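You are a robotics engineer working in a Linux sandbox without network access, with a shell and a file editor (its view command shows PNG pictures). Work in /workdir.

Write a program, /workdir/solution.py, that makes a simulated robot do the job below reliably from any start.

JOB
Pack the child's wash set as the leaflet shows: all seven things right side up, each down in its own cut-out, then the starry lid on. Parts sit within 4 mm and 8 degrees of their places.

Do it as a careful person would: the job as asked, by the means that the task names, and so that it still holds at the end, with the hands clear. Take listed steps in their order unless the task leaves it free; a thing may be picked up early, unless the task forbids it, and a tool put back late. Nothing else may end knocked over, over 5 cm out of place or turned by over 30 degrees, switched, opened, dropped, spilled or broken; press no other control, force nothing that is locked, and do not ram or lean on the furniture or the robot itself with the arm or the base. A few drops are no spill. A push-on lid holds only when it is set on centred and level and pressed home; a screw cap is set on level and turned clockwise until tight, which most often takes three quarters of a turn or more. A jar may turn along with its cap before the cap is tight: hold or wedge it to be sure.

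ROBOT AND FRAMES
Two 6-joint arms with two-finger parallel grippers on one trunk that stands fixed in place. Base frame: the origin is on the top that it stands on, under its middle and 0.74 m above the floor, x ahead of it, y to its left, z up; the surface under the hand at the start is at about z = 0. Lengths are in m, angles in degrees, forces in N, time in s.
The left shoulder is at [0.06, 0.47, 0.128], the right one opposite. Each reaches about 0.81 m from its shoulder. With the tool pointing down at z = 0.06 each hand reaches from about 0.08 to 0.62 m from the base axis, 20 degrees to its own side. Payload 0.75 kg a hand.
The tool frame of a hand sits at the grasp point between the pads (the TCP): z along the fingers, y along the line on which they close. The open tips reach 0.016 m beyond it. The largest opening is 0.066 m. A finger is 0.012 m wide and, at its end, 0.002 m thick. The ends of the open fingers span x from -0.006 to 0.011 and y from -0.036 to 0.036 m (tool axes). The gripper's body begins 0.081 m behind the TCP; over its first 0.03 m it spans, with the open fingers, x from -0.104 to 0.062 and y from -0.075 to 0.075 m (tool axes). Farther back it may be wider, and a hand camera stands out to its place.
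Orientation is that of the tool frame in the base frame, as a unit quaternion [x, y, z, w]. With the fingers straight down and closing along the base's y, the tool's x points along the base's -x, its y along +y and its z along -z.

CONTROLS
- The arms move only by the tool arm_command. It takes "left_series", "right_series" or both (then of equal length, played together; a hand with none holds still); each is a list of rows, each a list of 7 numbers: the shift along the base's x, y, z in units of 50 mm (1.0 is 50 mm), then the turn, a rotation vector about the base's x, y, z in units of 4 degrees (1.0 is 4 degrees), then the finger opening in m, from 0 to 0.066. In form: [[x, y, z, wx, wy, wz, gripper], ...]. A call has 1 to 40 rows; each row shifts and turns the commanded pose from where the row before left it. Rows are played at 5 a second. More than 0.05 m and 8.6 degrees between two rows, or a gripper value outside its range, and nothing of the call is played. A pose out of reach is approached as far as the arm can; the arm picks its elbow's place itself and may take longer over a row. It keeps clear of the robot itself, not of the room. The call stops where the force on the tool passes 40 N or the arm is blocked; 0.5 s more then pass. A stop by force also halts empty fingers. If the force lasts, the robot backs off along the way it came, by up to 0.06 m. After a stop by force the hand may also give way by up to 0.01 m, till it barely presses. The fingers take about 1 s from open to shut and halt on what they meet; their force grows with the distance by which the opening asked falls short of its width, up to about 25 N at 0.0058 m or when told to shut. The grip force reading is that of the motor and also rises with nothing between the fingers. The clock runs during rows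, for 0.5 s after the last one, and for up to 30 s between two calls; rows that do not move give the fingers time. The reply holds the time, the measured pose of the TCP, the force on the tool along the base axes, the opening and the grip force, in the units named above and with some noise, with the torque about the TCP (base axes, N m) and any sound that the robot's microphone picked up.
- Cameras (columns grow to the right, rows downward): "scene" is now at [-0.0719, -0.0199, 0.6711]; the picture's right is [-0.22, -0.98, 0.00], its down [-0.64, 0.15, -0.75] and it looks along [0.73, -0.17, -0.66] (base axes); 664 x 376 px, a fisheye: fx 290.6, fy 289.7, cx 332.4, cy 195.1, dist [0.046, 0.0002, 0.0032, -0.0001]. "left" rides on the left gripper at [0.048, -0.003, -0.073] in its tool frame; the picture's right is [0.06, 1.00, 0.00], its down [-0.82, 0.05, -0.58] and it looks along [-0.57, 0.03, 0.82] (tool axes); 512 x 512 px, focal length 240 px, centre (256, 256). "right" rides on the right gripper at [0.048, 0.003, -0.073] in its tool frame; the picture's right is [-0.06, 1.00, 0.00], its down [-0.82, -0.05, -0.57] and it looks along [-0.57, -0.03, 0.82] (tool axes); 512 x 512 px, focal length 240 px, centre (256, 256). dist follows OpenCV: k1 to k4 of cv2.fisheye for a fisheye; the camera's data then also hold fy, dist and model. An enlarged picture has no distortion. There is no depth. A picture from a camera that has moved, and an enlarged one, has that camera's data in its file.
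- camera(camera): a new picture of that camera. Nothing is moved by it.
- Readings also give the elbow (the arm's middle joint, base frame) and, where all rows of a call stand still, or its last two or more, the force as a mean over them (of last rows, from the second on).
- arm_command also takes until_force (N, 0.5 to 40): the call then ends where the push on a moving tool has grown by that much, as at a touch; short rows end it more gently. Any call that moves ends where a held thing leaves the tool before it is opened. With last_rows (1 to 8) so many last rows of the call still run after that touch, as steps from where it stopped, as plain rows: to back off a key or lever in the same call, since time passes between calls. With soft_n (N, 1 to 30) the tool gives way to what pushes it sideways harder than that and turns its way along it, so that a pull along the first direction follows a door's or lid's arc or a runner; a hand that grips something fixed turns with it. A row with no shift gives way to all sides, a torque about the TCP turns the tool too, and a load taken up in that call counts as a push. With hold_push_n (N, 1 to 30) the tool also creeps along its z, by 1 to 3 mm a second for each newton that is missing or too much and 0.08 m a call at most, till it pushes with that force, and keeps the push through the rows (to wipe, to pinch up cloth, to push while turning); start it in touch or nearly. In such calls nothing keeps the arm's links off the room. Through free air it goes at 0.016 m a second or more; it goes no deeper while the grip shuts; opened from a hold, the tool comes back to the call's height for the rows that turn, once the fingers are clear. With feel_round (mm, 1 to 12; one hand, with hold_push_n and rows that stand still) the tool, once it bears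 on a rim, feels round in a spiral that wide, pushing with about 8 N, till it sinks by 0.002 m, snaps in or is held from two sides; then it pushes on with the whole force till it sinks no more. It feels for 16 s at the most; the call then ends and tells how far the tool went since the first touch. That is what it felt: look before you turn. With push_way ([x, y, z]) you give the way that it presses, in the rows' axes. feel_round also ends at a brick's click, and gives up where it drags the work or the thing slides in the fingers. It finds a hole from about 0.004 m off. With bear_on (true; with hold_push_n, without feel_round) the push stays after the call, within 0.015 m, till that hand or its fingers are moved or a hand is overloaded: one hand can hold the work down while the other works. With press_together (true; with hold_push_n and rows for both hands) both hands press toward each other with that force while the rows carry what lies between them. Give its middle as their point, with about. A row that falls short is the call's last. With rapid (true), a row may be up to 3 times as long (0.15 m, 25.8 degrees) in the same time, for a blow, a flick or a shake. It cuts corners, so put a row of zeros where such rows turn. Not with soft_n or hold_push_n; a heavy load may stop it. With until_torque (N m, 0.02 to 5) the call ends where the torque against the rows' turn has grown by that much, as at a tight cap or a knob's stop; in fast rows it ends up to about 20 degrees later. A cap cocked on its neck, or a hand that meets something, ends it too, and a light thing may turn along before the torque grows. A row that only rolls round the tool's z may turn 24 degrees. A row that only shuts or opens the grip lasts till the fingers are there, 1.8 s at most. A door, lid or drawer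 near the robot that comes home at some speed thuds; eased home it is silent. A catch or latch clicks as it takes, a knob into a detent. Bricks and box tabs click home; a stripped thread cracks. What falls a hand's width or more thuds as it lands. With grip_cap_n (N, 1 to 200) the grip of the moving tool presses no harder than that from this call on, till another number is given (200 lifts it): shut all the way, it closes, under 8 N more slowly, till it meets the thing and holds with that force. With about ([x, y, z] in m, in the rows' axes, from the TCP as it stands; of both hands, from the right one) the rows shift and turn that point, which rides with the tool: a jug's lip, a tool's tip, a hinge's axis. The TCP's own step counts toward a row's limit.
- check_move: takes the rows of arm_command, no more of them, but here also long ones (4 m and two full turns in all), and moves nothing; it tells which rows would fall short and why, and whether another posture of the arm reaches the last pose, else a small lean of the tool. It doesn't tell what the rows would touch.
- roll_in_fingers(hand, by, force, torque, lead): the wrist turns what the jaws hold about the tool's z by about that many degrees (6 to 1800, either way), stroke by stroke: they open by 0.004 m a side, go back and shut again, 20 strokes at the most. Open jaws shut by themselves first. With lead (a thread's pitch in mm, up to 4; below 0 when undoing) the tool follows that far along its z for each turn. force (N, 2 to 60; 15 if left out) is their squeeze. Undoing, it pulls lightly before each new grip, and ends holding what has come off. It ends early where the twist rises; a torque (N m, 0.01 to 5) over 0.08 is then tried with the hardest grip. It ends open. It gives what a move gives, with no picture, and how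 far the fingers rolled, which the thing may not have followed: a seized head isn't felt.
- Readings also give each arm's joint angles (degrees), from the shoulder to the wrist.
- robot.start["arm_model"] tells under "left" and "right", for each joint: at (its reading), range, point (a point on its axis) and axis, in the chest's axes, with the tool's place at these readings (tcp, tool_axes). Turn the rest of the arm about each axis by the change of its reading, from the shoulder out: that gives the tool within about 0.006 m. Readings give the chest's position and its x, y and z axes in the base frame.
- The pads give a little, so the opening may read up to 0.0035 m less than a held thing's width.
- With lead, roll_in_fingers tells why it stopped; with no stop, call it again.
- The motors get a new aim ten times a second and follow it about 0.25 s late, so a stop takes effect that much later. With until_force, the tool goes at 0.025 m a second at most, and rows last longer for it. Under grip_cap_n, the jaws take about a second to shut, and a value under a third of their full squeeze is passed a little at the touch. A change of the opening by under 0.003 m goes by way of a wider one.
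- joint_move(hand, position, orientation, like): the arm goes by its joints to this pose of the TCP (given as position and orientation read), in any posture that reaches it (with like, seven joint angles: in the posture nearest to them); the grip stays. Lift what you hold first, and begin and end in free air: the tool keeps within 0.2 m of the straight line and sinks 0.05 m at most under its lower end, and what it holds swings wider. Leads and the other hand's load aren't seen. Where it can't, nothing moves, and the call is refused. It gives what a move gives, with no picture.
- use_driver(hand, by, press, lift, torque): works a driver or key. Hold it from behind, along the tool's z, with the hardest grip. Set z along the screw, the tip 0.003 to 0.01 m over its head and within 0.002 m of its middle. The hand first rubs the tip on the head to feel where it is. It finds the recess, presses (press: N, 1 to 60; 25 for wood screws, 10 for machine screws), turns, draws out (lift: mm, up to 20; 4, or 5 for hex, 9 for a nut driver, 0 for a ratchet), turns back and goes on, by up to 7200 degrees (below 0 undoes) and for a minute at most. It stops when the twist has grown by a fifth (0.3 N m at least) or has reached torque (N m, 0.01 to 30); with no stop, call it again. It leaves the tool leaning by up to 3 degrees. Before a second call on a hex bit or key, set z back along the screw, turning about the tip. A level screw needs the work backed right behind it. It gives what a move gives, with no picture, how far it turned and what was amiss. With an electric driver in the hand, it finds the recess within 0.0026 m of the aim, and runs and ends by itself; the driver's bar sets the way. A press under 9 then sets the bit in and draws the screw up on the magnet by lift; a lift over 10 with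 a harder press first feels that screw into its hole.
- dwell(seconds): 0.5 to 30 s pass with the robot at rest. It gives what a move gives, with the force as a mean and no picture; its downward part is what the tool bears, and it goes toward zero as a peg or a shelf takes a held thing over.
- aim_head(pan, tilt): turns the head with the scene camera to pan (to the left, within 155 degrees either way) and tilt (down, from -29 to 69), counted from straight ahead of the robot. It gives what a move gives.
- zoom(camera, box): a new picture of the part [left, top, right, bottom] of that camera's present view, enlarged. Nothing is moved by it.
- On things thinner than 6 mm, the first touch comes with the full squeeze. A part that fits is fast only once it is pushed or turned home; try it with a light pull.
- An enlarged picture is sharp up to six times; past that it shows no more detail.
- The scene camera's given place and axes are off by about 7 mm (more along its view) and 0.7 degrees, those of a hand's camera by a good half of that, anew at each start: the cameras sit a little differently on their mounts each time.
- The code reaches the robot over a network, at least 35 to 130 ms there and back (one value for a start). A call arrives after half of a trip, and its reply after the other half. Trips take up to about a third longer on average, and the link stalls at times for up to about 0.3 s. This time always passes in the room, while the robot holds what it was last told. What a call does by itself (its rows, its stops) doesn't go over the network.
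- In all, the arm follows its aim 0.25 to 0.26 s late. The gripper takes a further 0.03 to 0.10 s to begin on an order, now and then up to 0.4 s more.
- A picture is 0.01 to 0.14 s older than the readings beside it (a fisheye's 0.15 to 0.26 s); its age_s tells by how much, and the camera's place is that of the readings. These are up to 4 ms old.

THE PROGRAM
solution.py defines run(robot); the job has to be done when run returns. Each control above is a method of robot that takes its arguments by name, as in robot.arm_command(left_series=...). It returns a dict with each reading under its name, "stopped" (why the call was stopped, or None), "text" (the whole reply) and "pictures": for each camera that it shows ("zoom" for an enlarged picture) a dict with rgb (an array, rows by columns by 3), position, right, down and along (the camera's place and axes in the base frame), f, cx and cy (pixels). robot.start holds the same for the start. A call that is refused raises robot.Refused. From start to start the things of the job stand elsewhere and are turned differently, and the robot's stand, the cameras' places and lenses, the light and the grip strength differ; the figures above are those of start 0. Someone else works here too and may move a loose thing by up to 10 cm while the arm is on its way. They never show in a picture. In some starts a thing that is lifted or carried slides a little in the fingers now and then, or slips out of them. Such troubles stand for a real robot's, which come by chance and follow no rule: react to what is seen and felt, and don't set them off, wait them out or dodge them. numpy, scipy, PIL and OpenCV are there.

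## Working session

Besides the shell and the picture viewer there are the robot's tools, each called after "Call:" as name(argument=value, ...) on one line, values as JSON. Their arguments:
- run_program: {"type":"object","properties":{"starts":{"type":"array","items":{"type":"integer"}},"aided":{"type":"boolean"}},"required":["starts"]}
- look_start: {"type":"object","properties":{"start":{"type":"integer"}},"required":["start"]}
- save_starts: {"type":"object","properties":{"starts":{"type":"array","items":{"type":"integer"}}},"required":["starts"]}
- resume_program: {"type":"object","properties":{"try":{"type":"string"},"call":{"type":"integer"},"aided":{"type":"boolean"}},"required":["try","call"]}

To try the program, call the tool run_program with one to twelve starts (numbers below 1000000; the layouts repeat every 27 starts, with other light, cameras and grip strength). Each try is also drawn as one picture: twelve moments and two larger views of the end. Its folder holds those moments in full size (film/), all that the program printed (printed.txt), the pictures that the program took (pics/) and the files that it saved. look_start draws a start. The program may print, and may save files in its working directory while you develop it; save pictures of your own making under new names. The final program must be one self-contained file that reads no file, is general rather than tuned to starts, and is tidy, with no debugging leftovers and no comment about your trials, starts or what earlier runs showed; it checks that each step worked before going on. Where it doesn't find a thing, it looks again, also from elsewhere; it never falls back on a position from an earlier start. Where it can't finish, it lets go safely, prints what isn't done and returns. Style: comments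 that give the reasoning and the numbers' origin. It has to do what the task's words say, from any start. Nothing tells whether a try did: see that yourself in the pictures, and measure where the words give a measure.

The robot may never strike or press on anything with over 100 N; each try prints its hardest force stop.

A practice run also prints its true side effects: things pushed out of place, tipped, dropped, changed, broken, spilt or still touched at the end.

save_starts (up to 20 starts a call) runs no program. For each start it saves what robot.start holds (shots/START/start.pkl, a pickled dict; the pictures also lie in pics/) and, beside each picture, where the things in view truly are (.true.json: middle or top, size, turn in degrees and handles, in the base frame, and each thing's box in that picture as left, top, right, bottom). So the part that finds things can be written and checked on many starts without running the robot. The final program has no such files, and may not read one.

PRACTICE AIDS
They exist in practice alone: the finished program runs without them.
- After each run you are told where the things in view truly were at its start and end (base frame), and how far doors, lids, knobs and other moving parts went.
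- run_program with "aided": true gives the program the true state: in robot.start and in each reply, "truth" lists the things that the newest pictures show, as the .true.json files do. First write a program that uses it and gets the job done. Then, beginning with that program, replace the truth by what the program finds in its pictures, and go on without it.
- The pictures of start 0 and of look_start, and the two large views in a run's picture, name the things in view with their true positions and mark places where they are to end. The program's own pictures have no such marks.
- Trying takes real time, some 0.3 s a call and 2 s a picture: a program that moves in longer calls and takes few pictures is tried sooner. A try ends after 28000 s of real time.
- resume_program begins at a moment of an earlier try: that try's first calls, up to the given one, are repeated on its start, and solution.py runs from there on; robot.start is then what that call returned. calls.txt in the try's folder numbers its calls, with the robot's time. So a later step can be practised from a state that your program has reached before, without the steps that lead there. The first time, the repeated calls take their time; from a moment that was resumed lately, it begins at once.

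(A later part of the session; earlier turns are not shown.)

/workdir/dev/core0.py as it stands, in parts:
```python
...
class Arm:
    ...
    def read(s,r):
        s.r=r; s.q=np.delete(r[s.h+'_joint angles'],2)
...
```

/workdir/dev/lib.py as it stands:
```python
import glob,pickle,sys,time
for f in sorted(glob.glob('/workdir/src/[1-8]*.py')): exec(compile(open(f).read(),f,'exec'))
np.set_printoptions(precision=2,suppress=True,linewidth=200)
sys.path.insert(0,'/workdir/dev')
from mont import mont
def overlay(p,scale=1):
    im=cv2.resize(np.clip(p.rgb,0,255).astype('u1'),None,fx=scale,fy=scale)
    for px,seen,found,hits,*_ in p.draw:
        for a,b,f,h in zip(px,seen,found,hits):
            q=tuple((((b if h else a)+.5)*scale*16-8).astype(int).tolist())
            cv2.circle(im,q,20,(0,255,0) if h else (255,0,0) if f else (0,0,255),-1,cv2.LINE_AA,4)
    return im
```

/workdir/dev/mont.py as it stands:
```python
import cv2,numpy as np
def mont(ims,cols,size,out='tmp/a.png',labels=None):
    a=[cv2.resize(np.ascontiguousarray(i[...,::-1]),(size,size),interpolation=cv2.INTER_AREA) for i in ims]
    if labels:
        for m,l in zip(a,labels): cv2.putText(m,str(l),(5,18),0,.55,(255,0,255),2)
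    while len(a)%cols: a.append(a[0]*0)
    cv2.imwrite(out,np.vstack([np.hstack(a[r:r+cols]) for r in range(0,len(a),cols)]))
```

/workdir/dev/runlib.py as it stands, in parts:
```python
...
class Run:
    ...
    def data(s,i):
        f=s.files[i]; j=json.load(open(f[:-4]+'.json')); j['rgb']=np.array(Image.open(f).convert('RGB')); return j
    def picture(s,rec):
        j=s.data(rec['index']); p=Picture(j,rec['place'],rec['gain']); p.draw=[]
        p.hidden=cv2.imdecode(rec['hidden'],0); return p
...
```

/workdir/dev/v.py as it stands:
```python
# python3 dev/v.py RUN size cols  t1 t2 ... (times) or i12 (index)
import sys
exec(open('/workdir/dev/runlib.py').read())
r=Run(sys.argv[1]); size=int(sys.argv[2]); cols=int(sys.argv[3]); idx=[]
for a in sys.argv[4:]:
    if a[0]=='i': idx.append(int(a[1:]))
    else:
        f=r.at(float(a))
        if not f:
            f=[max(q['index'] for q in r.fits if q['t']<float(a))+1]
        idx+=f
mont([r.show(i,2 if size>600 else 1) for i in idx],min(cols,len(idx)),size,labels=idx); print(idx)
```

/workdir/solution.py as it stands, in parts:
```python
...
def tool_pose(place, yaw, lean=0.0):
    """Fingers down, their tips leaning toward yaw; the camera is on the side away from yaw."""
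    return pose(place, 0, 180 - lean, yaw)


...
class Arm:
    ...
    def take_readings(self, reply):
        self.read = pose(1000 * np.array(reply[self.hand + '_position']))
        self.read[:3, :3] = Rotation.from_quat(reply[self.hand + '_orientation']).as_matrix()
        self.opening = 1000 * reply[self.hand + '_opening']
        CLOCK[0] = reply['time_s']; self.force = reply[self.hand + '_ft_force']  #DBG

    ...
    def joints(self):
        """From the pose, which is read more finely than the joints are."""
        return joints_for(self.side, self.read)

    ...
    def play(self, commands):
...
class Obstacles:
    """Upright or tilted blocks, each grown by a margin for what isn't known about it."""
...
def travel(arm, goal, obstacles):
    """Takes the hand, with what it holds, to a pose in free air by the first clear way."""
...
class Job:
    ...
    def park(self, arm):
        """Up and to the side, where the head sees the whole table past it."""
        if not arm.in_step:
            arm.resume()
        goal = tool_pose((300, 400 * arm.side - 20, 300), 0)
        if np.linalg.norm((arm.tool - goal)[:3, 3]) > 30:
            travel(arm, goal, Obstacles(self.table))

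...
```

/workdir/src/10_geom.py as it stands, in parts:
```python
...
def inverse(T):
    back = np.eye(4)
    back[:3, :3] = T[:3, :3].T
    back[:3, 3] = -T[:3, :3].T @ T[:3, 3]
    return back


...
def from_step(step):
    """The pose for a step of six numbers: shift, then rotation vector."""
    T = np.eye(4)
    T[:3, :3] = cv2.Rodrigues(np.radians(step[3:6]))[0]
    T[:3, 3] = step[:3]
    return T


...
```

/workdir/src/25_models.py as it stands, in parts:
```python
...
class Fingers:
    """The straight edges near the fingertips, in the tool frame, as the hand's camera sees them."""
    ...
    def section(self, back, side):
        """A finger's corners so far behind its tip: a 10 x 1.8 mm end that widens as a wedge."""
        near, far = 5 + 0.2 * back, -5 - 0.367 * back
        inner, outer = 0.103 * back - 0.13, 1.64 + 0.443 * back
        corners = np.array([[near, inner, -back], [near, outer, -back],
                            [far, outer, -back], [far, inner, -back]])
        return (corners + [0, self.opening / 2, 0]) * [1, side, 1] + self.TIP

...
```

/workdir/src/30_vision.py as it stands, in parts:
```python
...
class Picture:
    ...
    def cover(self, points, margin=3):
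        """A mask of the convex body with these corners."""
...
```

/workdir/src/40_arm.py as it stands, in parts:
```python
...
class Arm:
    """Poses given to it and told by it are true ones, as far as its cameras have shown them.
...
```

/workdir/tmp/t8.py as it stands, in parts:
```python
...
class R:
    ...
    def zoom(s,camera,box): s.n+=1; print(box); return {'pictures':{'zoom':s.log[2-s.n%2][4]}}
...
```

View /workdir/tmp/b.png

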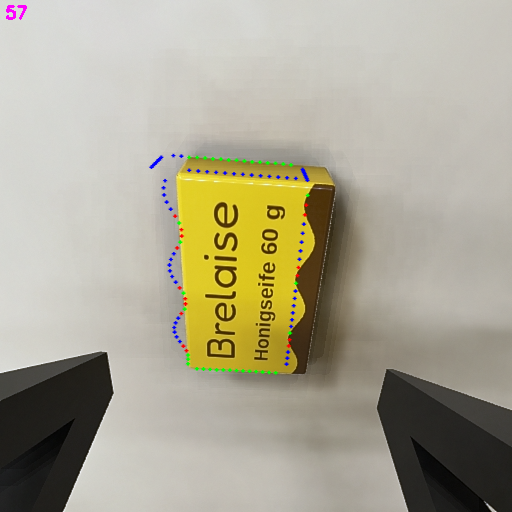

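View /workdir/tmp/a.png

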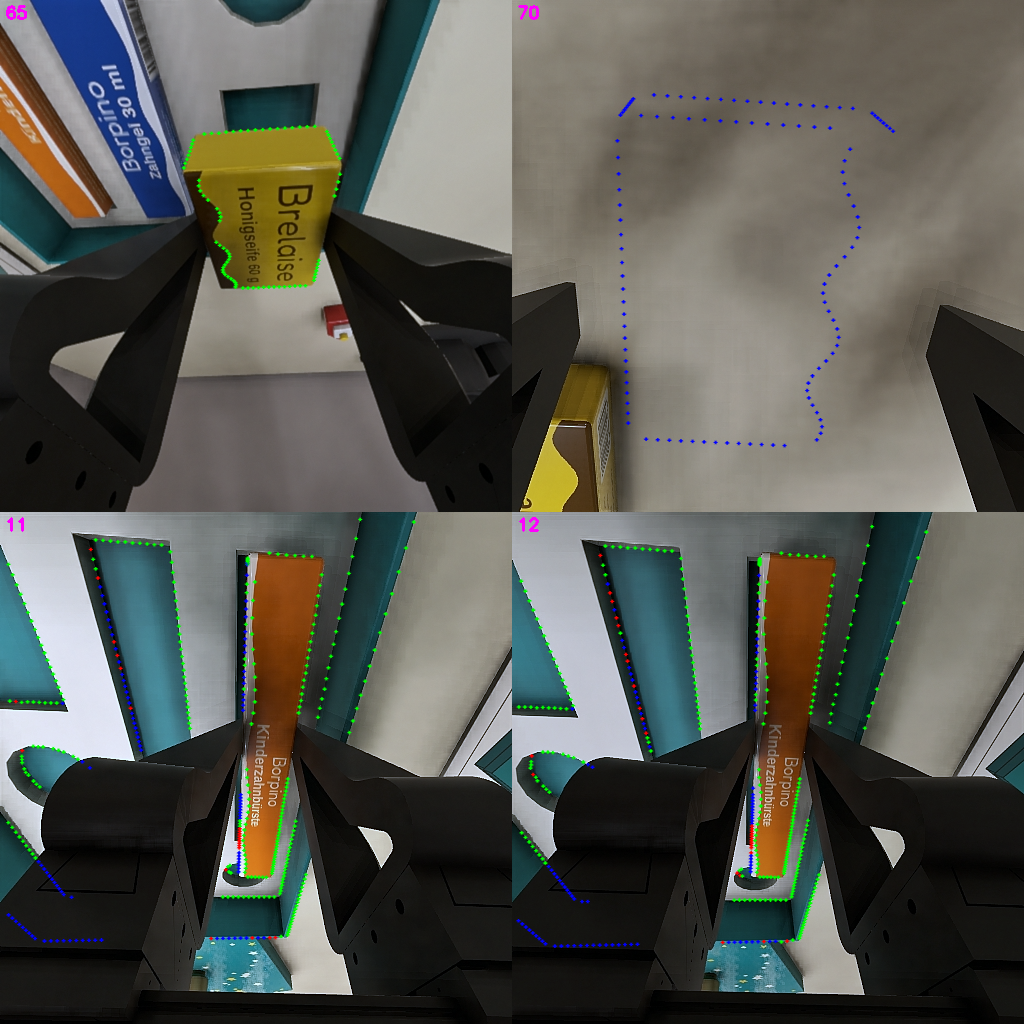

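```bash
cd /workdir; cat > tmp/m1.py <<'EOF'
exec(open('/workdir/dev/runlib.py').read())
r=Run(sys.argv[1]); t0,t1=float(sys.argv[2]),float(sys.argv[3])
prev=None
for t,hand,start,path,cmd,end,fw,bw,way,free,force in r.moves:
    if t0<=t<=t1:
        f=lambda v:' '.join('%5.2f'%x for x in v)
        print('%5.1f %s n%2d want %s | got-want %s | cmd-got %s'%(t,hand[0],len(path),f(np.clip(path[-1]-start,-9.99,9.99)),f(end-path[-1]),f(cmd-end)))
EOF
python3 tmp/m1.py 009_start25 39 74; python3 tmp/m1.py 009_start25 190 216; grep -A1 -B3 lined runs/009_start25/log.txt | grep -E "settle|lined" | head -40
```

```text
 39.4 l n 5 want -0.00 -4.05 -6.15 -0.13  9.99  0.45 | got-want -0.03 -0.18  0.48 -0.06 -0.55  0.06 | cmd-got -0.15 -1.76 -1.44 -0.25  0.63  0.37
 46.1 l n28 want  9.99  9.99 -9.99 -1.77  9.99 -9.99 | got-want -0.17 -0.11  0.30 -0.14  0.06  0.07 | cmd-got  0.49 -0.44 -1.27 -0.17  0.02 -0.23
 49.7 l n 3 want  0.17  1.21  6.16  0.01 -7.39 -0.38 | got-want  0.08  0.11 -0.16 -0.02  0.40  0.12 | cmd-got  0.36 -0.59 -0.06 -0.08 -0.42 -0.32
 50.7 l n 1 want -0.08 -0.11  0.16  0.02 -0.40 -0.12 | got-want  0.01  0.24  0.11 -0.12  0.24 -0.10 | cmd-got -0.31 -2.18 -0.22  0.01 -0.45 -0.18
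 51.9 l n 1 want -0.01 -0.24 -0.11  0.12 -0.24  0.10 | got-want -0.08  0.01 -0.07  0.28 -0.41  0.24 | cmd-got -0.22 -2.12 -1.10 -0.14  0.03  0.18
 53.3 l n 1 want  0.01 -0.83  2.21  0.00 -1.37  0.11 | got-want  0.03  0.03  0.28  0.09 -0.24 -0.14 | cmd-got -0.22 -2.15 -0.46 -0.15  0.05  0.40
 54.3 l n 1 want -0.03 -0.03 -0.28 -0.09  0.24  0.14 | got-want -0.07 -0.13  0.07 -0.04 -0.08  0.27 | cmd-got -0.24 -2.01 -1.23 -0.21  0.12  0.20
 55.3 l n 1 want  0.07  0.13 -0.07  0.04  0.08 -0.27 | got-want -0.01 -0.08 -0.10 -0.16 -0.07  0.03 | cmd-got  0.40 -0.49 -1.11 -0.09  0.17 -0.31
 56.5 l n 1 want  0.19 -0.52  1.21 -0.01 -0.69  0.24 | got-want -0.12 -0.05  0.43  0.04 -0.34  0.01 | cmd-got  0.51 -1.99 -0.80 -0.10  0.34  0.26
 57.5 l n 1 want  0.12  0.05 -0.43 -0.04  0.34 -0.01 | got-want  0.09 -0.09  0.44 -0.08 -0.19  0.24 | cmd-got  0.38 -0.42 -1.64  0.01  0.43  0.03
 58.5 l n 1 want -0.09  0.09 -0.44  0.08  0.19 -0.24 | got-want  0.08 -0.22  0.07 -0.10 -0.04 -0.01 | cmd-got -0.34 -0.23 -1.72  0.04  0.41 -0.30
 59.8 l n 1 want  0.04 -0.28  0.86 -0.00 -0.58  0.20 | got-want  0.02  0.14 -0.20  0.03  0.16 -0.02 | cmd-got  0.39 -2.09 -0.48  0.03  0.07  0.29
 60.8 l n 1 want -0.02 -0.14  0.20 -0.03 -0.16  0.02 | got-want -0.02  0.08 -0.03  0.03  0.03  0.10 | cmd-got -0.37 -2.14 -0.51  0.03  0.08  0.16
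 61.8 l n 1 want  0.02 -0.08  0.03 -0.03 -0.03 -0.10 | got-want  0.05 -0.01  0.06  0.06  0.50  0.01 | cmd-got  0.35 -2.10 -0.58  0.00 -0.38 -0.31
 64.3 l n 1 want  0.57 -0.95  1.73 -1.57 -2.10  0.89 | got-want  0.02 -0.00  0.03 -0.14 -0.07  0.16 | cmd-got  0.34 -2.10 -0.59 -0.09  0.16  0.12
 65.7 l n 1 want -0.37  0.81 -1.61  1.23  1.83 -0.49 | got-want  0.02 -0.16 -0.04 -0.35 -0.06 -0.12 | cmd-got -0.41 -0.16 -1.64  0.44  0.44 -0.21
 66.7 l n 1 want -0.02  0.16  0.04  0.35  0.06  0.12 | got-want -0.01  0.22  0.06 -0.05  0.36  0.21 | cmd-got -0.39 -0.43 -0.64  0.35  0.07 -0.02
 67.7 l n 1 want  0.01 -0.22 -0.06  0.05 -0.36 -0.21 | got-want -0.13  0.03 -0.31  0.24  0.09  0.21 | cmd-got -0.28 -2.15 -1.34  0.09  0.02 -0.48
 69.0 l n 1 want  0.12 -0.57  1.31  0.00 -0.76 -0.30 | got-want -0.05  0.19 -0.51  0.11  0.38 -0.14 | cmd-got  0.40 -2.32 -0.07 -0.04 -0.33 -0.41
 70.0 l n 1 want  0.05 -0.19  0.51 -0.11 -0.38  0.14 | got-want -0.04  0.08 -0.13  0.11  0.11 -0.29 | cmd-got  0.43 -2.35 -0.09 -0.23 -0.27  0.35
 73.3 l n 4 want  0.10  0.46  1.86 -0.00 -2.31  0.24 | got-want  0.04 -0.09  0.40 -0.03 -0.35  0.15 | cmd-got  0.44 -0.31 -0.53 -0.10  0.11  0.12
190.4 l n12 want  9.99  9.99 -9.99 -0.02  9.99 -7.04 | got-want  0.35  0.17  1.32 -0.18 -0.53  0.25 | cmd-got  0.13 -0.06 -2.28  0.23  0.65  0.19
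192.1 l n 3 want -0.40  1.86  2.56  0.32 -4.26 -1.35 | got-want -0.13 -0.02  1.11  0.49 -0.88 -0.44 | cmd-got -0.34  0.01 -1.54  0.07  0.74 -0.13
193.2 l n 1 want  0.13  0.02 -1.11 -0.49  0.88  0.44 | got-want -0.07  0.25  0.29 -0.02  0.02  0.26 | cmd-got  0.33 -0.24 -1.79  0.14  0.33  0.07
194.2 l n 1 want  0.07 -0.25 -0.29  0.02 -0.02 -0.26 | got-want -0.01  0.42 -0.79 -0.09  0.61 -0.01 | cmd-got  0.31 -1.57 -0.92  0.21 -0.26 -0.28
195.4 l n 1 want  0.10 -0.56  1.42 -0.04 -0.92  0.26 | got-want  0.01  0.29  0.32  0.22 -0.40 -0.23 | cmd-got  0.30 -1.74 -1.15  0.15  0.46  0.38
196.4 l n 1 want -0.01 -0.29 -0.32 -0.22  0.40  0.23 | got-want -0.00  0.24 -0.04  0.28  0.46 -0.14 | cmd-got  0.31 -1.89 -1.26 -0.15 -0.08  0.58
197.4 l n 1 want  0.00 -0.24  0.04 -0.28 -0.46  0.14 | got-want  0.02  0.25 -0.11 -0.05  0.28  0.43 | cmd-got  0.29 -2.06 -0.94 -0.01 -0.07  0.12
198.7 l n 1 want  0.07  0.06 -0.61  0.04  0.59 -0.23 | got-want  0.03 -0.15  0.72 -0.10 -0.42 -0.17 | cmd-got  0.28 -0.15 -1.97  0.17  0.57 -0.15
199.7 l n 1 want -0.03  0.15 -0.72  0.10  0.42  0.17 | got-want  0.03  0.20 -0.20 -0.13  0.14 -0.14 | cmd-got -0.40 -0.40 -1.51  0.46  0.20  0.41
200.7 l n 1 want -0.03 -0.20  0.20  0.13 -0.14  0.14 | got-want -0.08  0.26 -0.15  0.12  0.19  0.19 | cmd-got -0.37 -2.43 -0.88  0.37 -0.16  0.29
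201.9 l n 1 want -0.18 -1.61  2.94  1.02 -2.38 -0.91 | got-want  0.00 -0.27 -0.05 -0.04 -0.29 -0.04 | cmd-got -0.39 -2.07 -0.88  0.45  0.19 -0.19
202.9 l n 1 want -0.00  0.27  0.05  0.04  0.29  0.04 | got-want -0.14 -0.18  0.26  0.34 -0.11 -0.36 | cmd-got -0.25 -0.16 -1.15  0.07  0.37  0.13
203.9 l n 1 want  0.14  0.18 -0.26 -0.34  0.11  0.36 | got-want -0.16  0.34 -0.44  0.16  0.55 -0.17 | cmd-got  0.46 -0.56 -1.13 -0.20 -0.22  0.53
205.2 l n 1 want  0.23 -0.09 -0.16 -0.09  0.18  0.42 | got-want  0.02 -0.19 -0.05 -0.26  0.19  0.30 | cmd-got  0.39 -1.99 -1.21  0.11 -0.05  0.18
206.2 l n 1 want -0.02  0.19  0.05  0.26 -0.19 -0.30 | got-want -0.01 -0.09  0.57  0.04 -0.65 -0.19 | cmd-got -0.36 -0.34 -1.58  0.42  0.70 -0.03
207.2 l n 1 want  0.01  0.09 -0.57 -0.04  0.65  0.19 | got-want -0.03 -0.26  0.95  0.06 -0.76 -0.08 | cmd-got -0.34 -0.11 -2.26  0.40  0.80  0.38
208.4 l n 1 want  0.12 -0.02 -0.46 -0.04  0.45  0.18 | got-want -0.05 -0.40 -0.80  0.42  0.06  0.29 | cmd-got  0.45 -1.59 -0.96  0.09  0.18  0.07
209.4 l n 1 want  0.05  0.40  0.80 -0.42 -0.06 -0.29 | got-want  0.12  0.03 -0.48  0.01  0.11 -0.11 | cmd-got  0.31 -0.16 -0.93  0.02  0.17 -0.01
210.4 l n 1 want -0.12 -0.03  0.48 -0.01 -0.11  0.11 | got-want -0.12  0.07 -0.47 -0.03  0.46 -0.15 | cmd-got -0.26 -1.79 -0.60  0.06 -0.26  0.32
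211.7 l n 1 want  0.24 -0.34  0.92 -0.05 -0.64  0.29 | got-want -0.06  0.00  0.06  0.06  0.01  0.02 | cmd-got  0.43 -1.77 -0.68 -0.04 -0.01  0.37
212.7 l n 1 want  0.06 -0.00 -0.06 -0.06 -0.01 -0.02 | got-want  0.01 -0.06  0.16 -0.20 -0.00  0.22 | cmd-got  0.40 -1.71 -1.41  0.14  0.00  0.17
213.7 l n 1 want -0.01  0.06 -0.16  0.20  0.00 -0.22 | got-want  0.11  0.32 -0.23 -0.09  0.08  0.30 | cmd-got  0.30 -0.48 -1.14  0.54 -0.08 -0.35
215.3 l n 3 want  0.02  0.24  1.73  0.14 -1.92 -0.50 | got-want  0.09  0.12 -0.38  0.27  0.40  0.23 | cmd-got  0.30 -0.50 -0.27  0.20 -0.41 -0.49
  51.9    settle [-1.31  1.1  -0.32 -0.12 -0.53 -0.36]
  51.9   lined 2.44 [ 2.29  2.29  3.32  0.02 -0.14 -0.11]
  53.3    settle [-0.12 -0.8   1.76  0.12 -0.    0.15]
  55.3    settle [-0.12  1.03 -1.27 -0.29 -0.08 -0.  ]
  55.3   lined 2.72 [ 0.19  2.64  1.22  0.43 -0.15 -0.06]
  56.5    settle [ 1.1   0.29  1.74  0.05  0.   -0.14]
  58.5    settle [-0.41 -0.18 -1.79 -0.19 -0.08  0.11]
  58.5   lined 1.27 [ 0.68  1.04  1.75  0.65 -0.16 -0.16]
  59.8    settle [-0.27 -0.14  0.28  0.08  0.05  0.04]
  61.8    settle [ 0.95 -1.9   0.21  0.41  0.37  0.04]
  61.8   lined 1.74 [-1.14 -1.72 -0.44 -2.02  0.49 -0.  ]
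  64.3    settle [ 0.1   0.3   0.13 -0.13  0.06 -0.11]
  64.3   lined 1.88 [ 0.13  1.7  -0.25  1.58  0.36 -0.13]
  65.7    settle [ 0.25  1.22 -1.74 -0.43  0.03  0.2 ]
  67.7    settle [-0.37  1.02 -1.26  0.05 -0.29 -0.38]
  67.7   lined 2.96 [0.73 2.38 1.28 0.49 0.14 0.41]
  69.0    settle [-0.29  0.52 -0.81  0.12 -0.03  0.06]
  70.0    settle [-0.02  0.06  0.08  0.12 -0.03  0.23]
  70.0   lined 1.34 [-0.14  1.15  0.06  0.59  0.28 -0.13]
 117.9    settle [-0.51 -0.08 -0.02  0.1   0.23  0.19]
 117.9   lined 0.50 [-0.5   0.29  2.36  0.13  0.85 -1.28]
 153.4    settle [-0.27  1.67  1.   -0.16 -0.17 -0.09]
 153.4   lined 3.13 [ 0.6   3.    1.66 -0.66  0.23 -0.13]
 154.6    settle [-0.4  -1.08  3.1  -0.09  0.03 -0.05]
 156.6    settle [-0.31  0.5  -0.2  -0.01 -0.21 -0.05]
 156.6   lined 1.75 [ 0.52  1.73  0.14 -0.6   0.11 -0.03]
 157.9    settle [ 0.41 -0.54  0.16  0.42  0.23 -0.18]
 159.9    settle [ 0.19 -0.93  0.26  0.18  0.15 -0.01]
 159.9   lined 0.51 [-0.49 -0.02 -0.68 -0.8   0.38 -0.09]
 194.2    settle [-0.02  0.38  0.34  0.09  0.24  0.1 ]
 194.2   lined 1.74 [ 0.78  1.48  1.9   0.19  0.81 -0.31]
 195.4    settle [ 0.91 -0.71  4.56  0.26  0.06  0.07]
 197.4    settle [ 1.22 -0.55  2.01  0.2   0.37 -0.42]
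 197.4   lined 1.11 [-0.72  0.78 -2.58  0.22  1.12  0.4 ]
 198.7    settle [ 1.48 -0.48  2.11 -0.02  0.18  0.13]
 200.7    settle [ 1.02  0.13  1.81  0.25  0.18 -0.32]
 200.7   lined 1.40 [-0.75  1.23 -2.24 -0.04  1.4   0.21]
 201.9    settle [-1.93  1.   -3.01 -0.37 -0.47  0.11]
 203.9    settle [ 1.36  0.58  1.    0.35  0.27 -0.01]
 203.9   lined 1.92 [-1.3   1.81 -1.71 -0.28  0.35 -0.13]
```

```bash
cd /workdir; ls runs; cp solution.py tmp/solution_v1.py; cat > dev/exp.py <<'EOF'
# python3 dev/exp.py FILE : builds solution.py from the library plus an experiment's run()
import glob,sys
t=''.join(open(f).read() for f in sorted(glob.glob('/workdir/src/[1-8]*.py')))+'\n'+open(sys.argv[1]).read()
open('/workdir/solution.py','w').write(t); compile(t,'solution.py','exec')
EOF
cat > tmp/e1.py <<'EOF'
def run(robot):
    job=Job(robot); rec=[]
    arm=job.arms[0]
    job.park(job.arms[1]); job.park(arm)
    travel(arm,tool_pose((330,60,130),-30),Obstacles(job.table))
    def log(tag): rec.append((tag,CLOCK[0],arm.command.copy(),arm.joints.copy()))
    def dw(tag,s=0.5):
        arm.take_readings(robot.dwell(seconds=s)); log(tag)
    log('arrive')
    for i in range(4): dw('rest')
    sc=np.array([.6,1,1,.6,.6,.6])*np.array([1,-1,1,1,1,1])
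    for way in (1,-1,1):
        for i in range(28):
            arm.play([arm.command+way*0.1*sc]); log('ramp')
    for way in (-1,1,-1,1):
        arm.play([arm.command+way*2.5*sc]); log('step')
        for i in range(4): dw('after')
        dw('after',3)
    pickle.dump(rec,open('rec.pkl','wb'))
EOF
python3 dev/exp.py tmp/e1.py
```

```text
003_start24
004_start24
005_start24
006_start24
007_start18
008_start1
008_start16
008_start20
008_start25
009_start20
009_start25
```

Call:
run_program(starts=[20,25], aided=true)

```text
start 20: the program ran to its end; ended at 118 s after 117 calls; force stops 0; side effects: none; picture: runs/010_start20/film.png
truly, at the start (base frame, m): wash set box middle [0.262, -0.032, 0.024], turned -6.0 degrees; toothbrush carton middle [0.221, 0.148, 0.011], turned 12.0 degrees; balm tin middle [0.185, 0.22, 0.011], turned -132.0 degrees; tooth gel carton middle [0.327, 0.334, 0.013], turned 87.0 degrees; travel shampoo middle [0.381, 0.184, 0.013], turned -100.0 degrees; honey soap carton middle [0.498, 0.257, 0.012], turned 180.0 degrees; cream tin middle [0.076, 0.231, 0.012], turned -95.0 degrees; bath boat middle [0.47, 0.026, 0.02], turned 23.0 degrees; starry lid middle [0.286, -0.343, 0.024], turned 124.0 degrees; wash set leaflet middle [0.643, -0.116, 0.133], turned -84.0 degrees
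truly, at the end (base frame, m): wash set box middle [0.262, -0.032, 0.024], turned -6.0 degrees; toothbrush carton middle [0.221, 0.148, 0.011], turned 12.0 degrees; balm tin middle [0.185, 0.22, 0.011], turned -132.0 degrees; tooth gel carton middle [0.327, 0.334, 0.013], turned 87.0 degrees; travel shampoo middle [0.381, 0.184, 0.013], turned -100.0 degrees; honey soap carton middle [0.498, 0.257, 0.012], turned 180.0 degrees; cream tin middle [0.076, 0.231, 0.012], turned -95.0 degrees; bath boat middle [0.47, 0.026, 0.02], turned 23.0 degrees; starry lid middle [0.286, -0.343, 0.024], turned 124.0 degrees; wash set leaflet middle [0.643, -0.116, 0.133], turned -84.0 degrees

start 25: the program ran to its end; ended at 120 s after 117 calls; force stops 0; side effects: none; picture: runs/010_start25/film.png
truly, at the start (base frame, m): wash set box middle [0.357, -0.005, 0.024], turned -92.0 degrees; toothbrush carton middle [0.562, 0.419, 0.011], turned 64.0 degrees; balm tin middle [0.189, 0.052, 0.011], turned -146.0 degrees; tooth gel carton middle [0.409, 0.444, 0.013], turned -65.0 degrees; travel shampoo middle [0.32, 0.216, 0.013], turned -64.0 degrees; honey soap carton middle [0.111, 0.059, 0.012], turned 126.0 degrees; cream tin middle [0.444, 0.254, 0.012], turned -73.0 degrees; bath boat middle [0.234, 0.321, 0.02], turned 99.0 degrees; starry lid middle [0.351, -0.321, 0.024], turned 107.0 degrees; wash set leaflet middle [0.649, 0.02, 0.133], turned -90.0 degrees
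truly, at the end (base frame, m): wash set box middle [0.357, -0.005, 0.024], turned -92.0 degrees; toothbrush carton middle [0.562, 0.419, 0.011], turned 64.0 degrees; balm tin middle [0.189, 0.052, 0.011], turned -146.0 degrees; tooth gel carton middle [0.409, 0.444, 0.013], turned -65.0 degrees; travel shampoo middle [0.32, 0.216, 0.013], turned -64.0 degrees; honey soap carton middle [0.111, 0.059, 0.012], turned 126.0 degrees; cream tin middle [0.444, 0.254, 0.012], turned -73.0 degrees; bath boat middle [0.234, 0.321, 0.02], turned 99.0 degrees; starry lid middle [0.351, -0.321, 0.024], turned 107.0 degrees; wash set leaflet middle [0.649, 0.02, 0.133], turned -90.0 degrees
```

```bash
cd /workdir; python3 -c "import matplotlib; print(matplotlib.__version__)"; cat > tmp/m2.py <<'EOF'
import pickle,numpy as np
np.set_printoptions(precision=2,suppress=True,linewidth=200,formatter={'float':lambda x:'%5.2f'%x})
for s in (20,):
    rec=pickle.load(open(f'runs/010_start{s}/rec.pkl','rb'))
    q0=rec[0][3]
    for i,(tag,t,c,q) in enumerate(rec):
        if tag!='ramp' or i%2: print('%-6s %5.1f'%(tag,t),'q',q-q0,'lead',c-q)
EOF
python3 tmp/m2.py
```

```text
arrive  12.5 q [ 0.00  0.00  0.00  0.00  0.00  0.00] lead [ 0.28 -0.51 -0.96 -0.07  0.04  0.26]
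rest    13.6 q [ 0.00  0.05 -0.09  0.00  0.05  0.00] lead [ 0.27 -0.56 -0.86 -0.07 -0.01  0.26]
rest    14.7 q [ 0.01  0.06 -0.13  0.00  0.06  0.01] lead [ 0.27 -0.58 -0.83 -0.07 -0.02  0.25]
rest    15.7 q [ 0.02  0.10 -0.20  0.00  0.10  0.02] lead [ 0.25 -0.61 -0.76 -0.07 -0.07  0.24]
rest    16.8 q [ 0.03  0.13 -0.28  0.00  0.14  0.04] lead [ 0.24 -0.64 -0.68 -0.07 -0.11  0.22]
ramp    17.6 q [ 0.03  0.13 -0.28  0.00  0.14  0.04] lead [ 0.30 -0.74 -0.58 -0.01 -0.05  0.28]
ramp    19.2 q [ 0.17  0.10 -0.18  0.00  0.08  0.31] lead [ 0.28 -0.91 -0.48  0.11  0.14  0.13]
ramp    20.7 q [ 0.33  0.07 -0.11  0.01  0.04  0.47] lead [ 0.25 -1.08 -0.35  0.22  0.30  0.09]
ramp    22.3 q [ 0.34  0.07 -0.15  0.23  0.49  0.42] lead [ 0.36 -1.28 -0.11  0.12 -0.04  0.26]
ramp    23.8 q [ 0.50  0.07 -0.04  0.31  0.46  0.71] lead [ 0.31 -1.48 -0.02  0.16  0.12  0.09]
ramp    25.5 q [ 0.71  0.06  0.20  0.23  0.47  0.79] lead [ 0.23 -1.67 -0.06  0.36  0.22  0.13]
ramp    27.1 q [ 0.80  0.03  0.28  0.52  1.25  0.88] lead [ 0.26 -1.84  0.07  0.19 -0.43  0.16]
ramp    28.6 q [ 0.98 -0.11  0.47  0.62  0.96  1.16] lead [ 0.20 -1.90  0.07  0.21 -0.02  0.00]
ramp    30.4 q [ 1.00 -0.05  0.45  0.69  1.16  1.06] lead [ 0.29 -2.16  0.29  0.26 -0.11  0.22]
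ramp    32.0 q [ 1.18 -0.38  0.92  0.69  1.18  1.21] lead [ 0.23 -2.03  0.02  0.38 -0.00  0.19]
ramp    33.5 q [ 1.28 -0.55  1.00  0.85  1.44  1.29] lead [ 0.26 -2.06  0.15  0.33 -0.14  0.23]
ramp    35.1 q [ 1.36 -0.95  1.60  0.86  1.24  1.36] lead [ 0.30 -1.86 -0.26  0.45  0.18  0.28]
ramp    36.7 q [ 1.51 -1.00  1.68  1.02  1.53  1.50] lead [ 0.27 -2.01 -0.14  0.41  0.00  0.26]
ramp    38.2 q [ 1.60 -1.24  1.84  1.10  1.69  1.58] lead [ 0.30 -1.97 -0.10  0.45 -0.03  0.30]
ramp    39.8 q [ 1.69 -1.28  1.86  1.11  1.72  1.68] lead [ 0.20 -1.93 -0.11  0.44 -0.06  0.20]
ramp    41.3 q [ 1.70 -1.30  1.85  1.11  1.75  1.69] lead [ 0.07 -1.71 -0.30  0.32 -0.21  0.07]
ramp    42.9 q [ 1.77 -1.36  1.89  0.95  1.76  1.77] lead [-0.11 -1.45 -0.54  0.36 -0.34 -0.13]
ramp    44.4 q [ 1.68 -1.29  1.70  1.20  1.48  1.55] lead [-0.15 -1.32 -0.55 -0.01 -0.18 -0.03]
ramp    46.0 q [ 1.68 -1.36  1.78  1.12  1.38  1.43] lead [-0.26 -1.06 -0.84 -0.05 -0.20 -0.03]
ramp    47.6 q [ 1.55 -1.24  1.44  1.11  1.45  1.32] lead [-0.26 -0.97 -0.69 -0.16 -0.40 -0.04]
ramp    49.1 q [ 1.45 -1.25  1.12  0.80  1.28  1.25] lead [-0.27 -0.76 -0.58  0.03 -0.34 -0.09]
ramp    50.7 q [ 1.32 -1.02  0.82  0.64  1.19  1.25] lead [-0.27 -0.79 -0.47  0.07 -0.37 -0.21]
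ramp    52.2 q [ 1.27 -1.01  1.00  0.48  0.82  1.11] lead [-0.34 -0.61 -0.86  0.11 -0.13 -0.19]
ramp    53.8 q [ 1.17 -0.76  0.76  0.48  0.81  1.00] lead [-0.35 -0.66 -0.82 -0.01 -0.24 -0.20]
ramp    55.3 q [ 1.01 -0.49  0.30  0.32  0.69  0.86] lead [-0.31 -0.72 -0.55  0.03 -0.23 -0.18]
ramp    56.9 q [ 0.95 -0.32  0.17  0.24  0.72  0.81] lead [-0.37 -0.69 -0.63 -0.01 -0.38 -0.25]
ramp    58.7 q [ 0.66 -0.01 -0.15  0.07  0.57  0.66] lead [-0.21 -0.80 -0.50  0.03 -0.35 -0.22]
ramp    60.2 q [ 0.63  0.00 -0.06  0.00  0.22  0.63] lead [-0.29 -0.61 -0.80 -0.01 -0.12 -0.31]
ramp    61.8 q [ 0.55  0.09 -0.13  0.00  0.20  0.55] lead [-0.21 -0.70 -0.73 -0.01 -0.10 -0.23]
ramp    63.4 q [ 0.54  0.12 -0.18  0.00  0.22  0.54] lead [-0.09 -0.93 -0.48  0.11 -0.00 -0.10]
ramp    64.9 q [ 0.54  0.12 -0.18  0.00  0.22  0.54] lead [ 0.03 -1.13 -0.28  0.23  0.12  0.02]
ramp    66.5 q [ 0.56  0.15 -0.21  0.23  0.63  0.53] lead [ 0.14 -1.36 -0.05  0.12 -0.17  0.15]
ramp    68.0 q [ 0.54  0.18 -0.23  0.30  0.71  0.51] lead [ 0.27 -1.59  0.17  0.17 -0.13  0.29]
ramp    69.6 q [ 0.76  0.14 -0.03  0.23  0.63  0.73] lead [ 0.18 -1.76  0.18  0.36  0.07  0.19]
ramp    71.2 q [ 0.78  0.21  0.28  0.45  0.82  0.83] lead [ 0.28 -2.02  0.06  0.26 -0.01  0.21]
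ramp    72.7 q [ 0.89 -0.10  0.67  0.62  0.74  0.92] lead [ 0.29 -1.92 -0.13  0.21  0.19  0.24]
ramp    74.3 q [ 1.09 -0.25  0.80  0.62  0.77  1.02] lead [ 0.20 -1.96 -0.05  0.33  0.28  0.26]
ramp    75.8 q [ 1.13 -0.42  0.94  0.78  0.96  1.15] lead [ 0.29 -1.99  0.00  0.29  0.22  0.25]
ramp    77.4 q [ 1.26 -0.61  1.22  0.78  1.03  1.17] lead [ 0.27 -2.00 -0.08  0.41  0.27  0.35]
ramp    78.9 q [ 1.36 -0.74  1.29  1.02  1.34  1.24] lead [ 0.30 -2.07  0.05  0.29  0.08  0.40]
ramp    80.5 q [ 1.58 -1.17  1.85  0.95  1.29  1.47] lead [ 0.20 -1.84 -0.31  0.48  0.25  0.29]
ramp    82.1 q [ 1.68 -1.19  1.90  1.12  1.42  2.02] lead [ 0.21 -2.02 -0.15  0.43  0.23 -0.14]
step    83.8 q [ 0.52  0.00 -0.03  0.15  0.52  0.76] lead [-0.07 -0.81 -0.63 -0.04 -0.30 -0.32]
after   84.9 q [ 0.52  0.01 -0.06  0.17  0.05  0.75] lead [-0.06 -0.82 -0.60 -0.06  0.17 -0.31]
after   86.0 q [ 0.52  0.01 -0.04  0.17  0.03  0.75] lead [-0.06 -0.83 -0.61 -0.06  0.18 -0.31]
after   87.0 q [ 0.51  0.03 -0.06  0.17  0.04  0.74] lead [-0.05 -0.84 -0.60 -0.06  0.18 -0.30]
after   88.2 q [ 0.51  0.03 -0.06  0.17  0.04  0.74] lead [-0.05 -0.84 -0.60 -0.06  0.18 -0.30]
after   91.7 q [ 0.49  0.06 -0.07  0.17  0.02  0.72] lead [-0.03 -0.87 -0.58 -0.06  0.20 -0.28]
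step    92.5 q [ 1.67 -1.30  1.85  1.45  1.43  1.72] lead [ 0.28 -2.01 -0.00  0.16  0.28  0.22]
after   93.7 q [ 1.73 -1.31  1.90  1.44  1.55  1.78] lead [ 0.23 -2.00 -0.06  0.17  0.17  0.16]
after   94.8 q [ 1.73 -1.34  1.93  1.44  1.54  1.78] lead [ 0.23 -1.97 -0.09  0.17  0.17  0.16]
after   95.8 q [ 1.74 -1.39  1.99  1.44  1.54  1.80] lead [ 0.21 -1.93 -0.14  0.16  0.18  0.14]
after   96.9 q [ 1.75 -1.42  2.04  1.44  1.52  1.80] lead [ 0.21 -1.90 -0.19  0.16  0.20  0.14]
after  100.5 q [ 1.78 -1.51  2.13  1.45  1.52  1.83] lead [ 0.18 -1.81 -0.28  0.16  0.20  0.11]
step   101.3 q [ 0.44 -0.37  0.55  0.39  0.41  0.75] lead [ 0.02 -0.44 -1.20 -0.28 -0.19 -0.31]
after  102.4 q [ 0.45 -0.28  0.40 -0.01  0.21  0.70] lead [ 0.01 -0.53 -1.05  0.11  0.01 -0.26]
after  103.4 q [ 0.48 -0.32  0.45 -0.08  0.10  0.74] lead [-0.02 -0.49 -1.11  0.19  0.12 -0.30]
after  104.5 q [ 0.48 -0.29  0.39 -0.08  0.14  0.74] lead [-0.02 -0.52 -1.05  0.19  0.08 -0.30]
after  105.6 q [ 0.47 -0.26  0.34 -0.08  0.16  0.73] lead [-0.02 -0.55 -1.00  0.19  0.06 -0.29]
after  109.2 q [ 0.44 -0.24  0.31  0.00  0.09  0.69] lead [ 0.02 -0.57 -0.96  0.11  0.12 -0.25]
step   110.0 q [ 1.76 -1.40  2.14  1.28  1.23  1.60] lead [ 0.20 -1.91 -0.30  0.33  0.48  0.34]
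after  111.0 q [ 1.78 -1.53  2.30  1.36  1.29  1.61] lead [ 0.18 -1.78 -0.45  0.25  0.43  0.33]
after  112.1 q [ 1.78 -1.56  2.33  1.36  1.29  1.61] lead [ 0.18 -1.75 -0.49  0.25  0.43  0.33]
after  113.2 q [ 1.78 -1.59  2.38  1.36  1.27  1.62] lead [ 0.17 -1.72 -0.53  0.25  0.45  0.32]
after  114.3 q [ 1.82 -1.60  2.35  1.28  1.38  1.67] lead [ 0.13 -1.71 -0.51  0.33  0.34  0.27]
after  117.8 q [ 1.84 -1.70  2.42  1.28  1.41  1.68] lead [ 0.12 -1.61 -0.58  0.33  0.31  0.26]Traceback (most recent call last):
  File "<string>", line 1, in <module>
    import matplotlib; print(matplotlib.__version__)
    ^^^^^^^^^^^^^^^^^
ModuleNotFoundError: No module named 'matplotlib'
```

```bash
cd /workdir; python3 dev/v.py 009_start25 400 4 95.0 98.8 117.9 123.1 322.2 325.2 337.2 400.8; ls pics tmp | head -80
```

```text
[23, 24, 28, 30, 83, 84, 88, 107]
pics:

tmp:
a.png
ana.py
b.png
boxP.pkl
boxfit.py
cal.pkl
col.py
e1.py
m0.png
m1.png
m1.py
m2.png
m2.py
o1
o2
rect.py
scenecal.pkl
solution_v1.py
t1.py
t10.py
t11.py
t2.py
t3.py
t4.py
t5.py
t6.py
t7.py
t8.py
t9.py
things.pkl
top.py
v1.py
```

View /workdir/tmp/a.png

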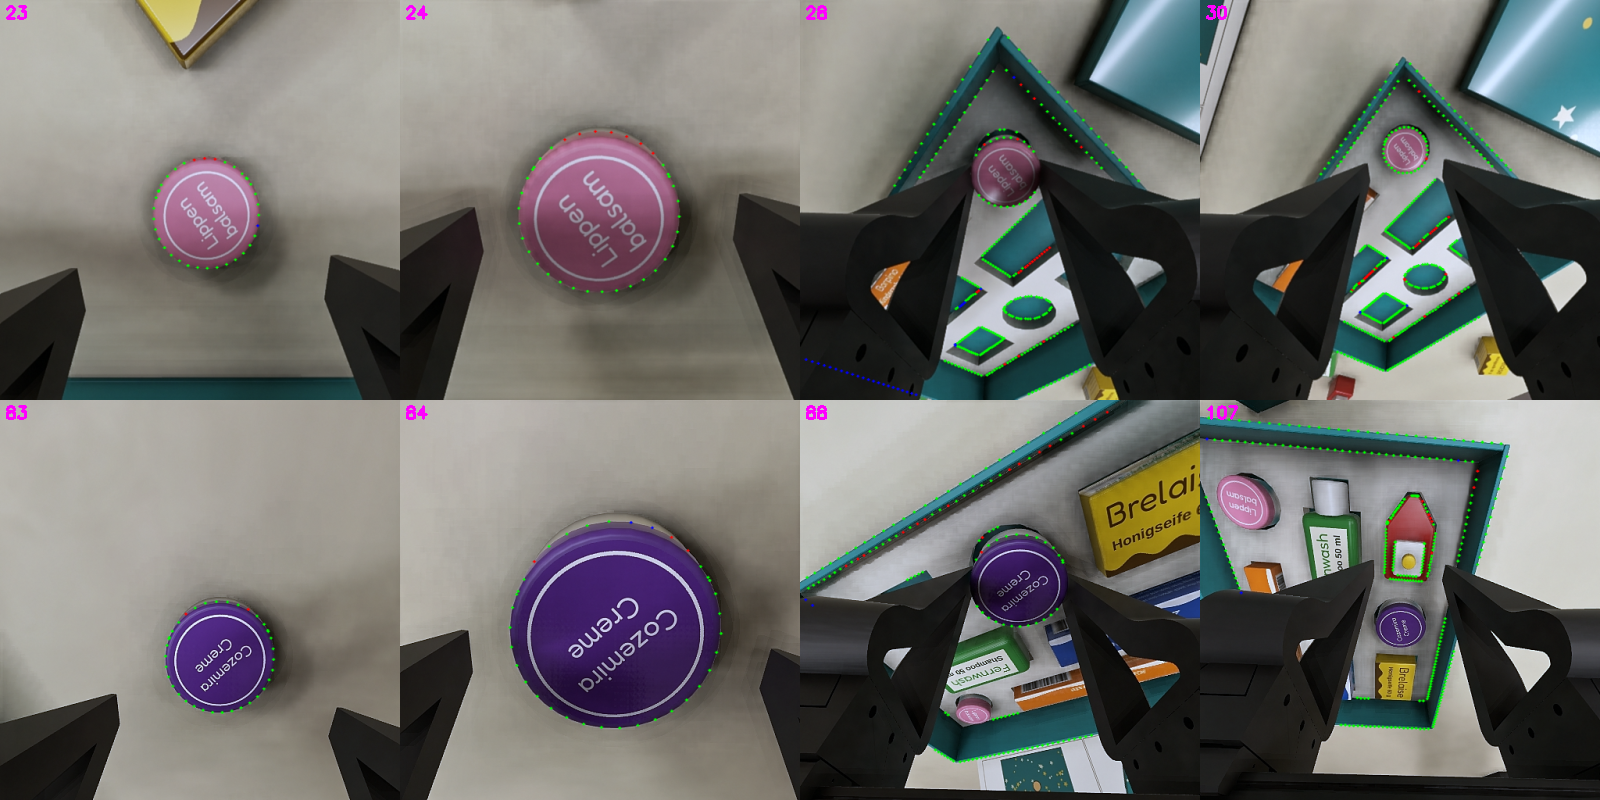

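```bash
cd /workdir; for r in 003_start24 004_start24 005_start24 006_start24 007_start18; do echo $r $(ls runs/$r/pics/*.png | wc -l); done; python3 - <<'EOF'
import glob,sys,cv2
sys.path.insert(0,'dev')
from mont import mont
fs=[f for r in ('003','004') for f in sorted(glob.glob(f'runs/{r}*/pics/*zoom.png'))][:24]
mont([cv2.imread(f)[...,::-1] for f in fs],8,200,labels=[f[5:8]+f.split('/')[-1][:4] for f in fs])
EOF
```

```text
003_start24 4
004_start24 18
005_start24 46
006_start24 3
007_start18 74
```

View /workdir/tmp/a.png

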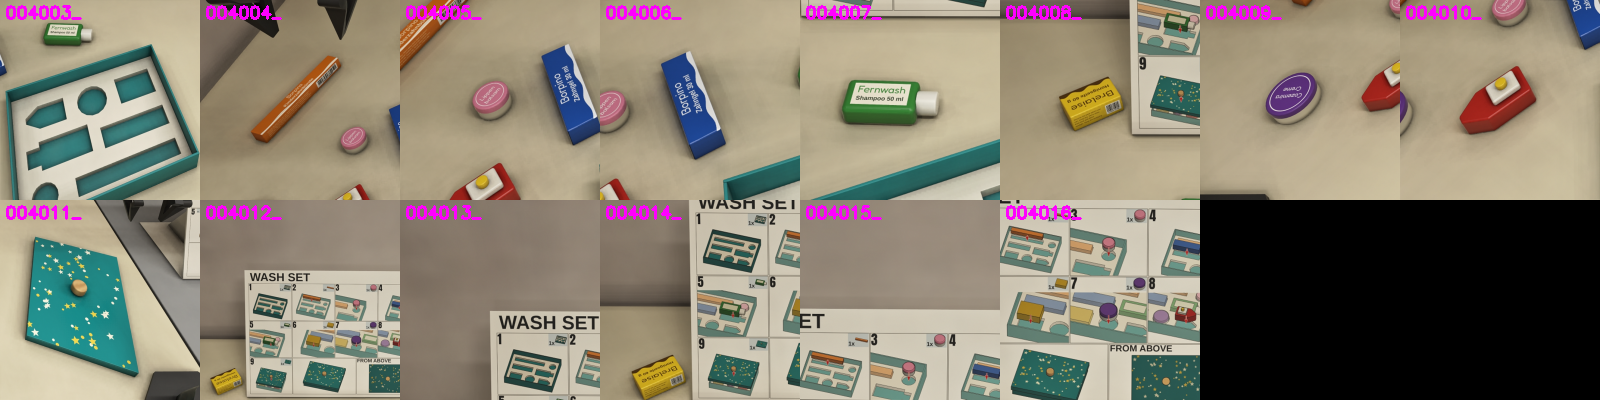

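View /workdir/runs/004_start24/pics/016_zoom.png

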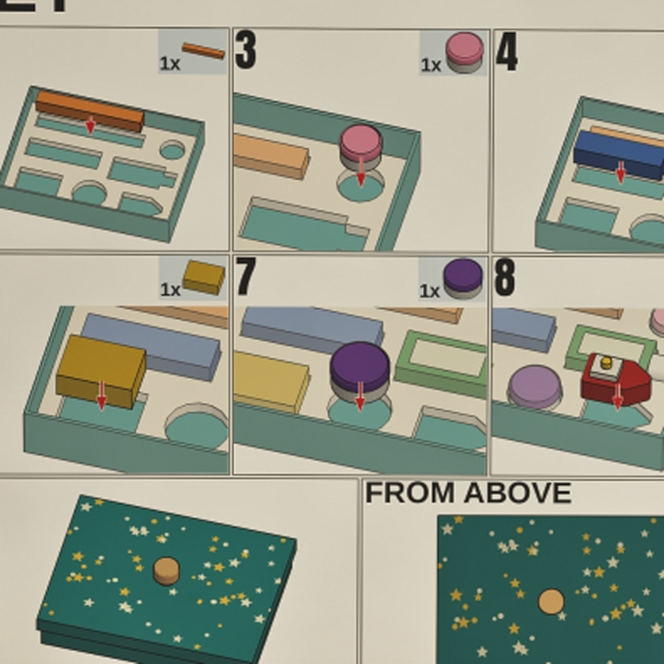

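```bash
cd /workdir; cat > tmp/t12.py <<'EOF'
exec(open('/workdir/dev/runlib.py').read())
r=Run('009_start25')
ims=[]
for t,op,hand in ((46.1,20.5,'left'),(113.9,32.1,'right'),(244.9,43,'right'),(23.8,66,'left')):
    rec=[q for q in r.fits if abs(q['t']-t)<.06][0]
    p=r.picture(rec); j=r.data(rec['index'])
    st=pickle.load(open('shots/25/start.pkl','rb'))
    class R: start=st
    arm=Arm(R,hand)
    f={'left':[-2.35,4.31,8,-.07,.26,.2],'right':[1.69,2.7,-2.02,-.15,-.06,.16]}[hand]
    mount=inverse(from_step(np.array(f)))@arm.given_mount
    p.place=mount
    F=Fingers(op); m=np.zeros_like(p.hidden)
    for side in (-1,1):
        m|=p.cover(np.vstack([F.section(0,side),F.section(70,side)]),4)
        o=op/2
        blk=np.array([[x,side*(o+y),z] for x,y,z in [(14,14,-14),(14,40,-30),(16,75,-40),(16,75,-80),(14,8,-70),(-30,8,-70),(-30,75,-70)]])
        m|=p.cover(blk,4)
    im=(255*(np.clip(p.rgb,0,255)/255)**.55).astype('u1')
    cs,_=cv2.findContours(m,cv2.RETR_LIST,cv2.CHAIN_APPROX_NONE); cv2.drawContours(im,cs,-1,(255,0,0),1)
    ims.append(im)
mont(ims,2,600)
EOF
python3 tmp/t12.py
```

```text
(no output)
```

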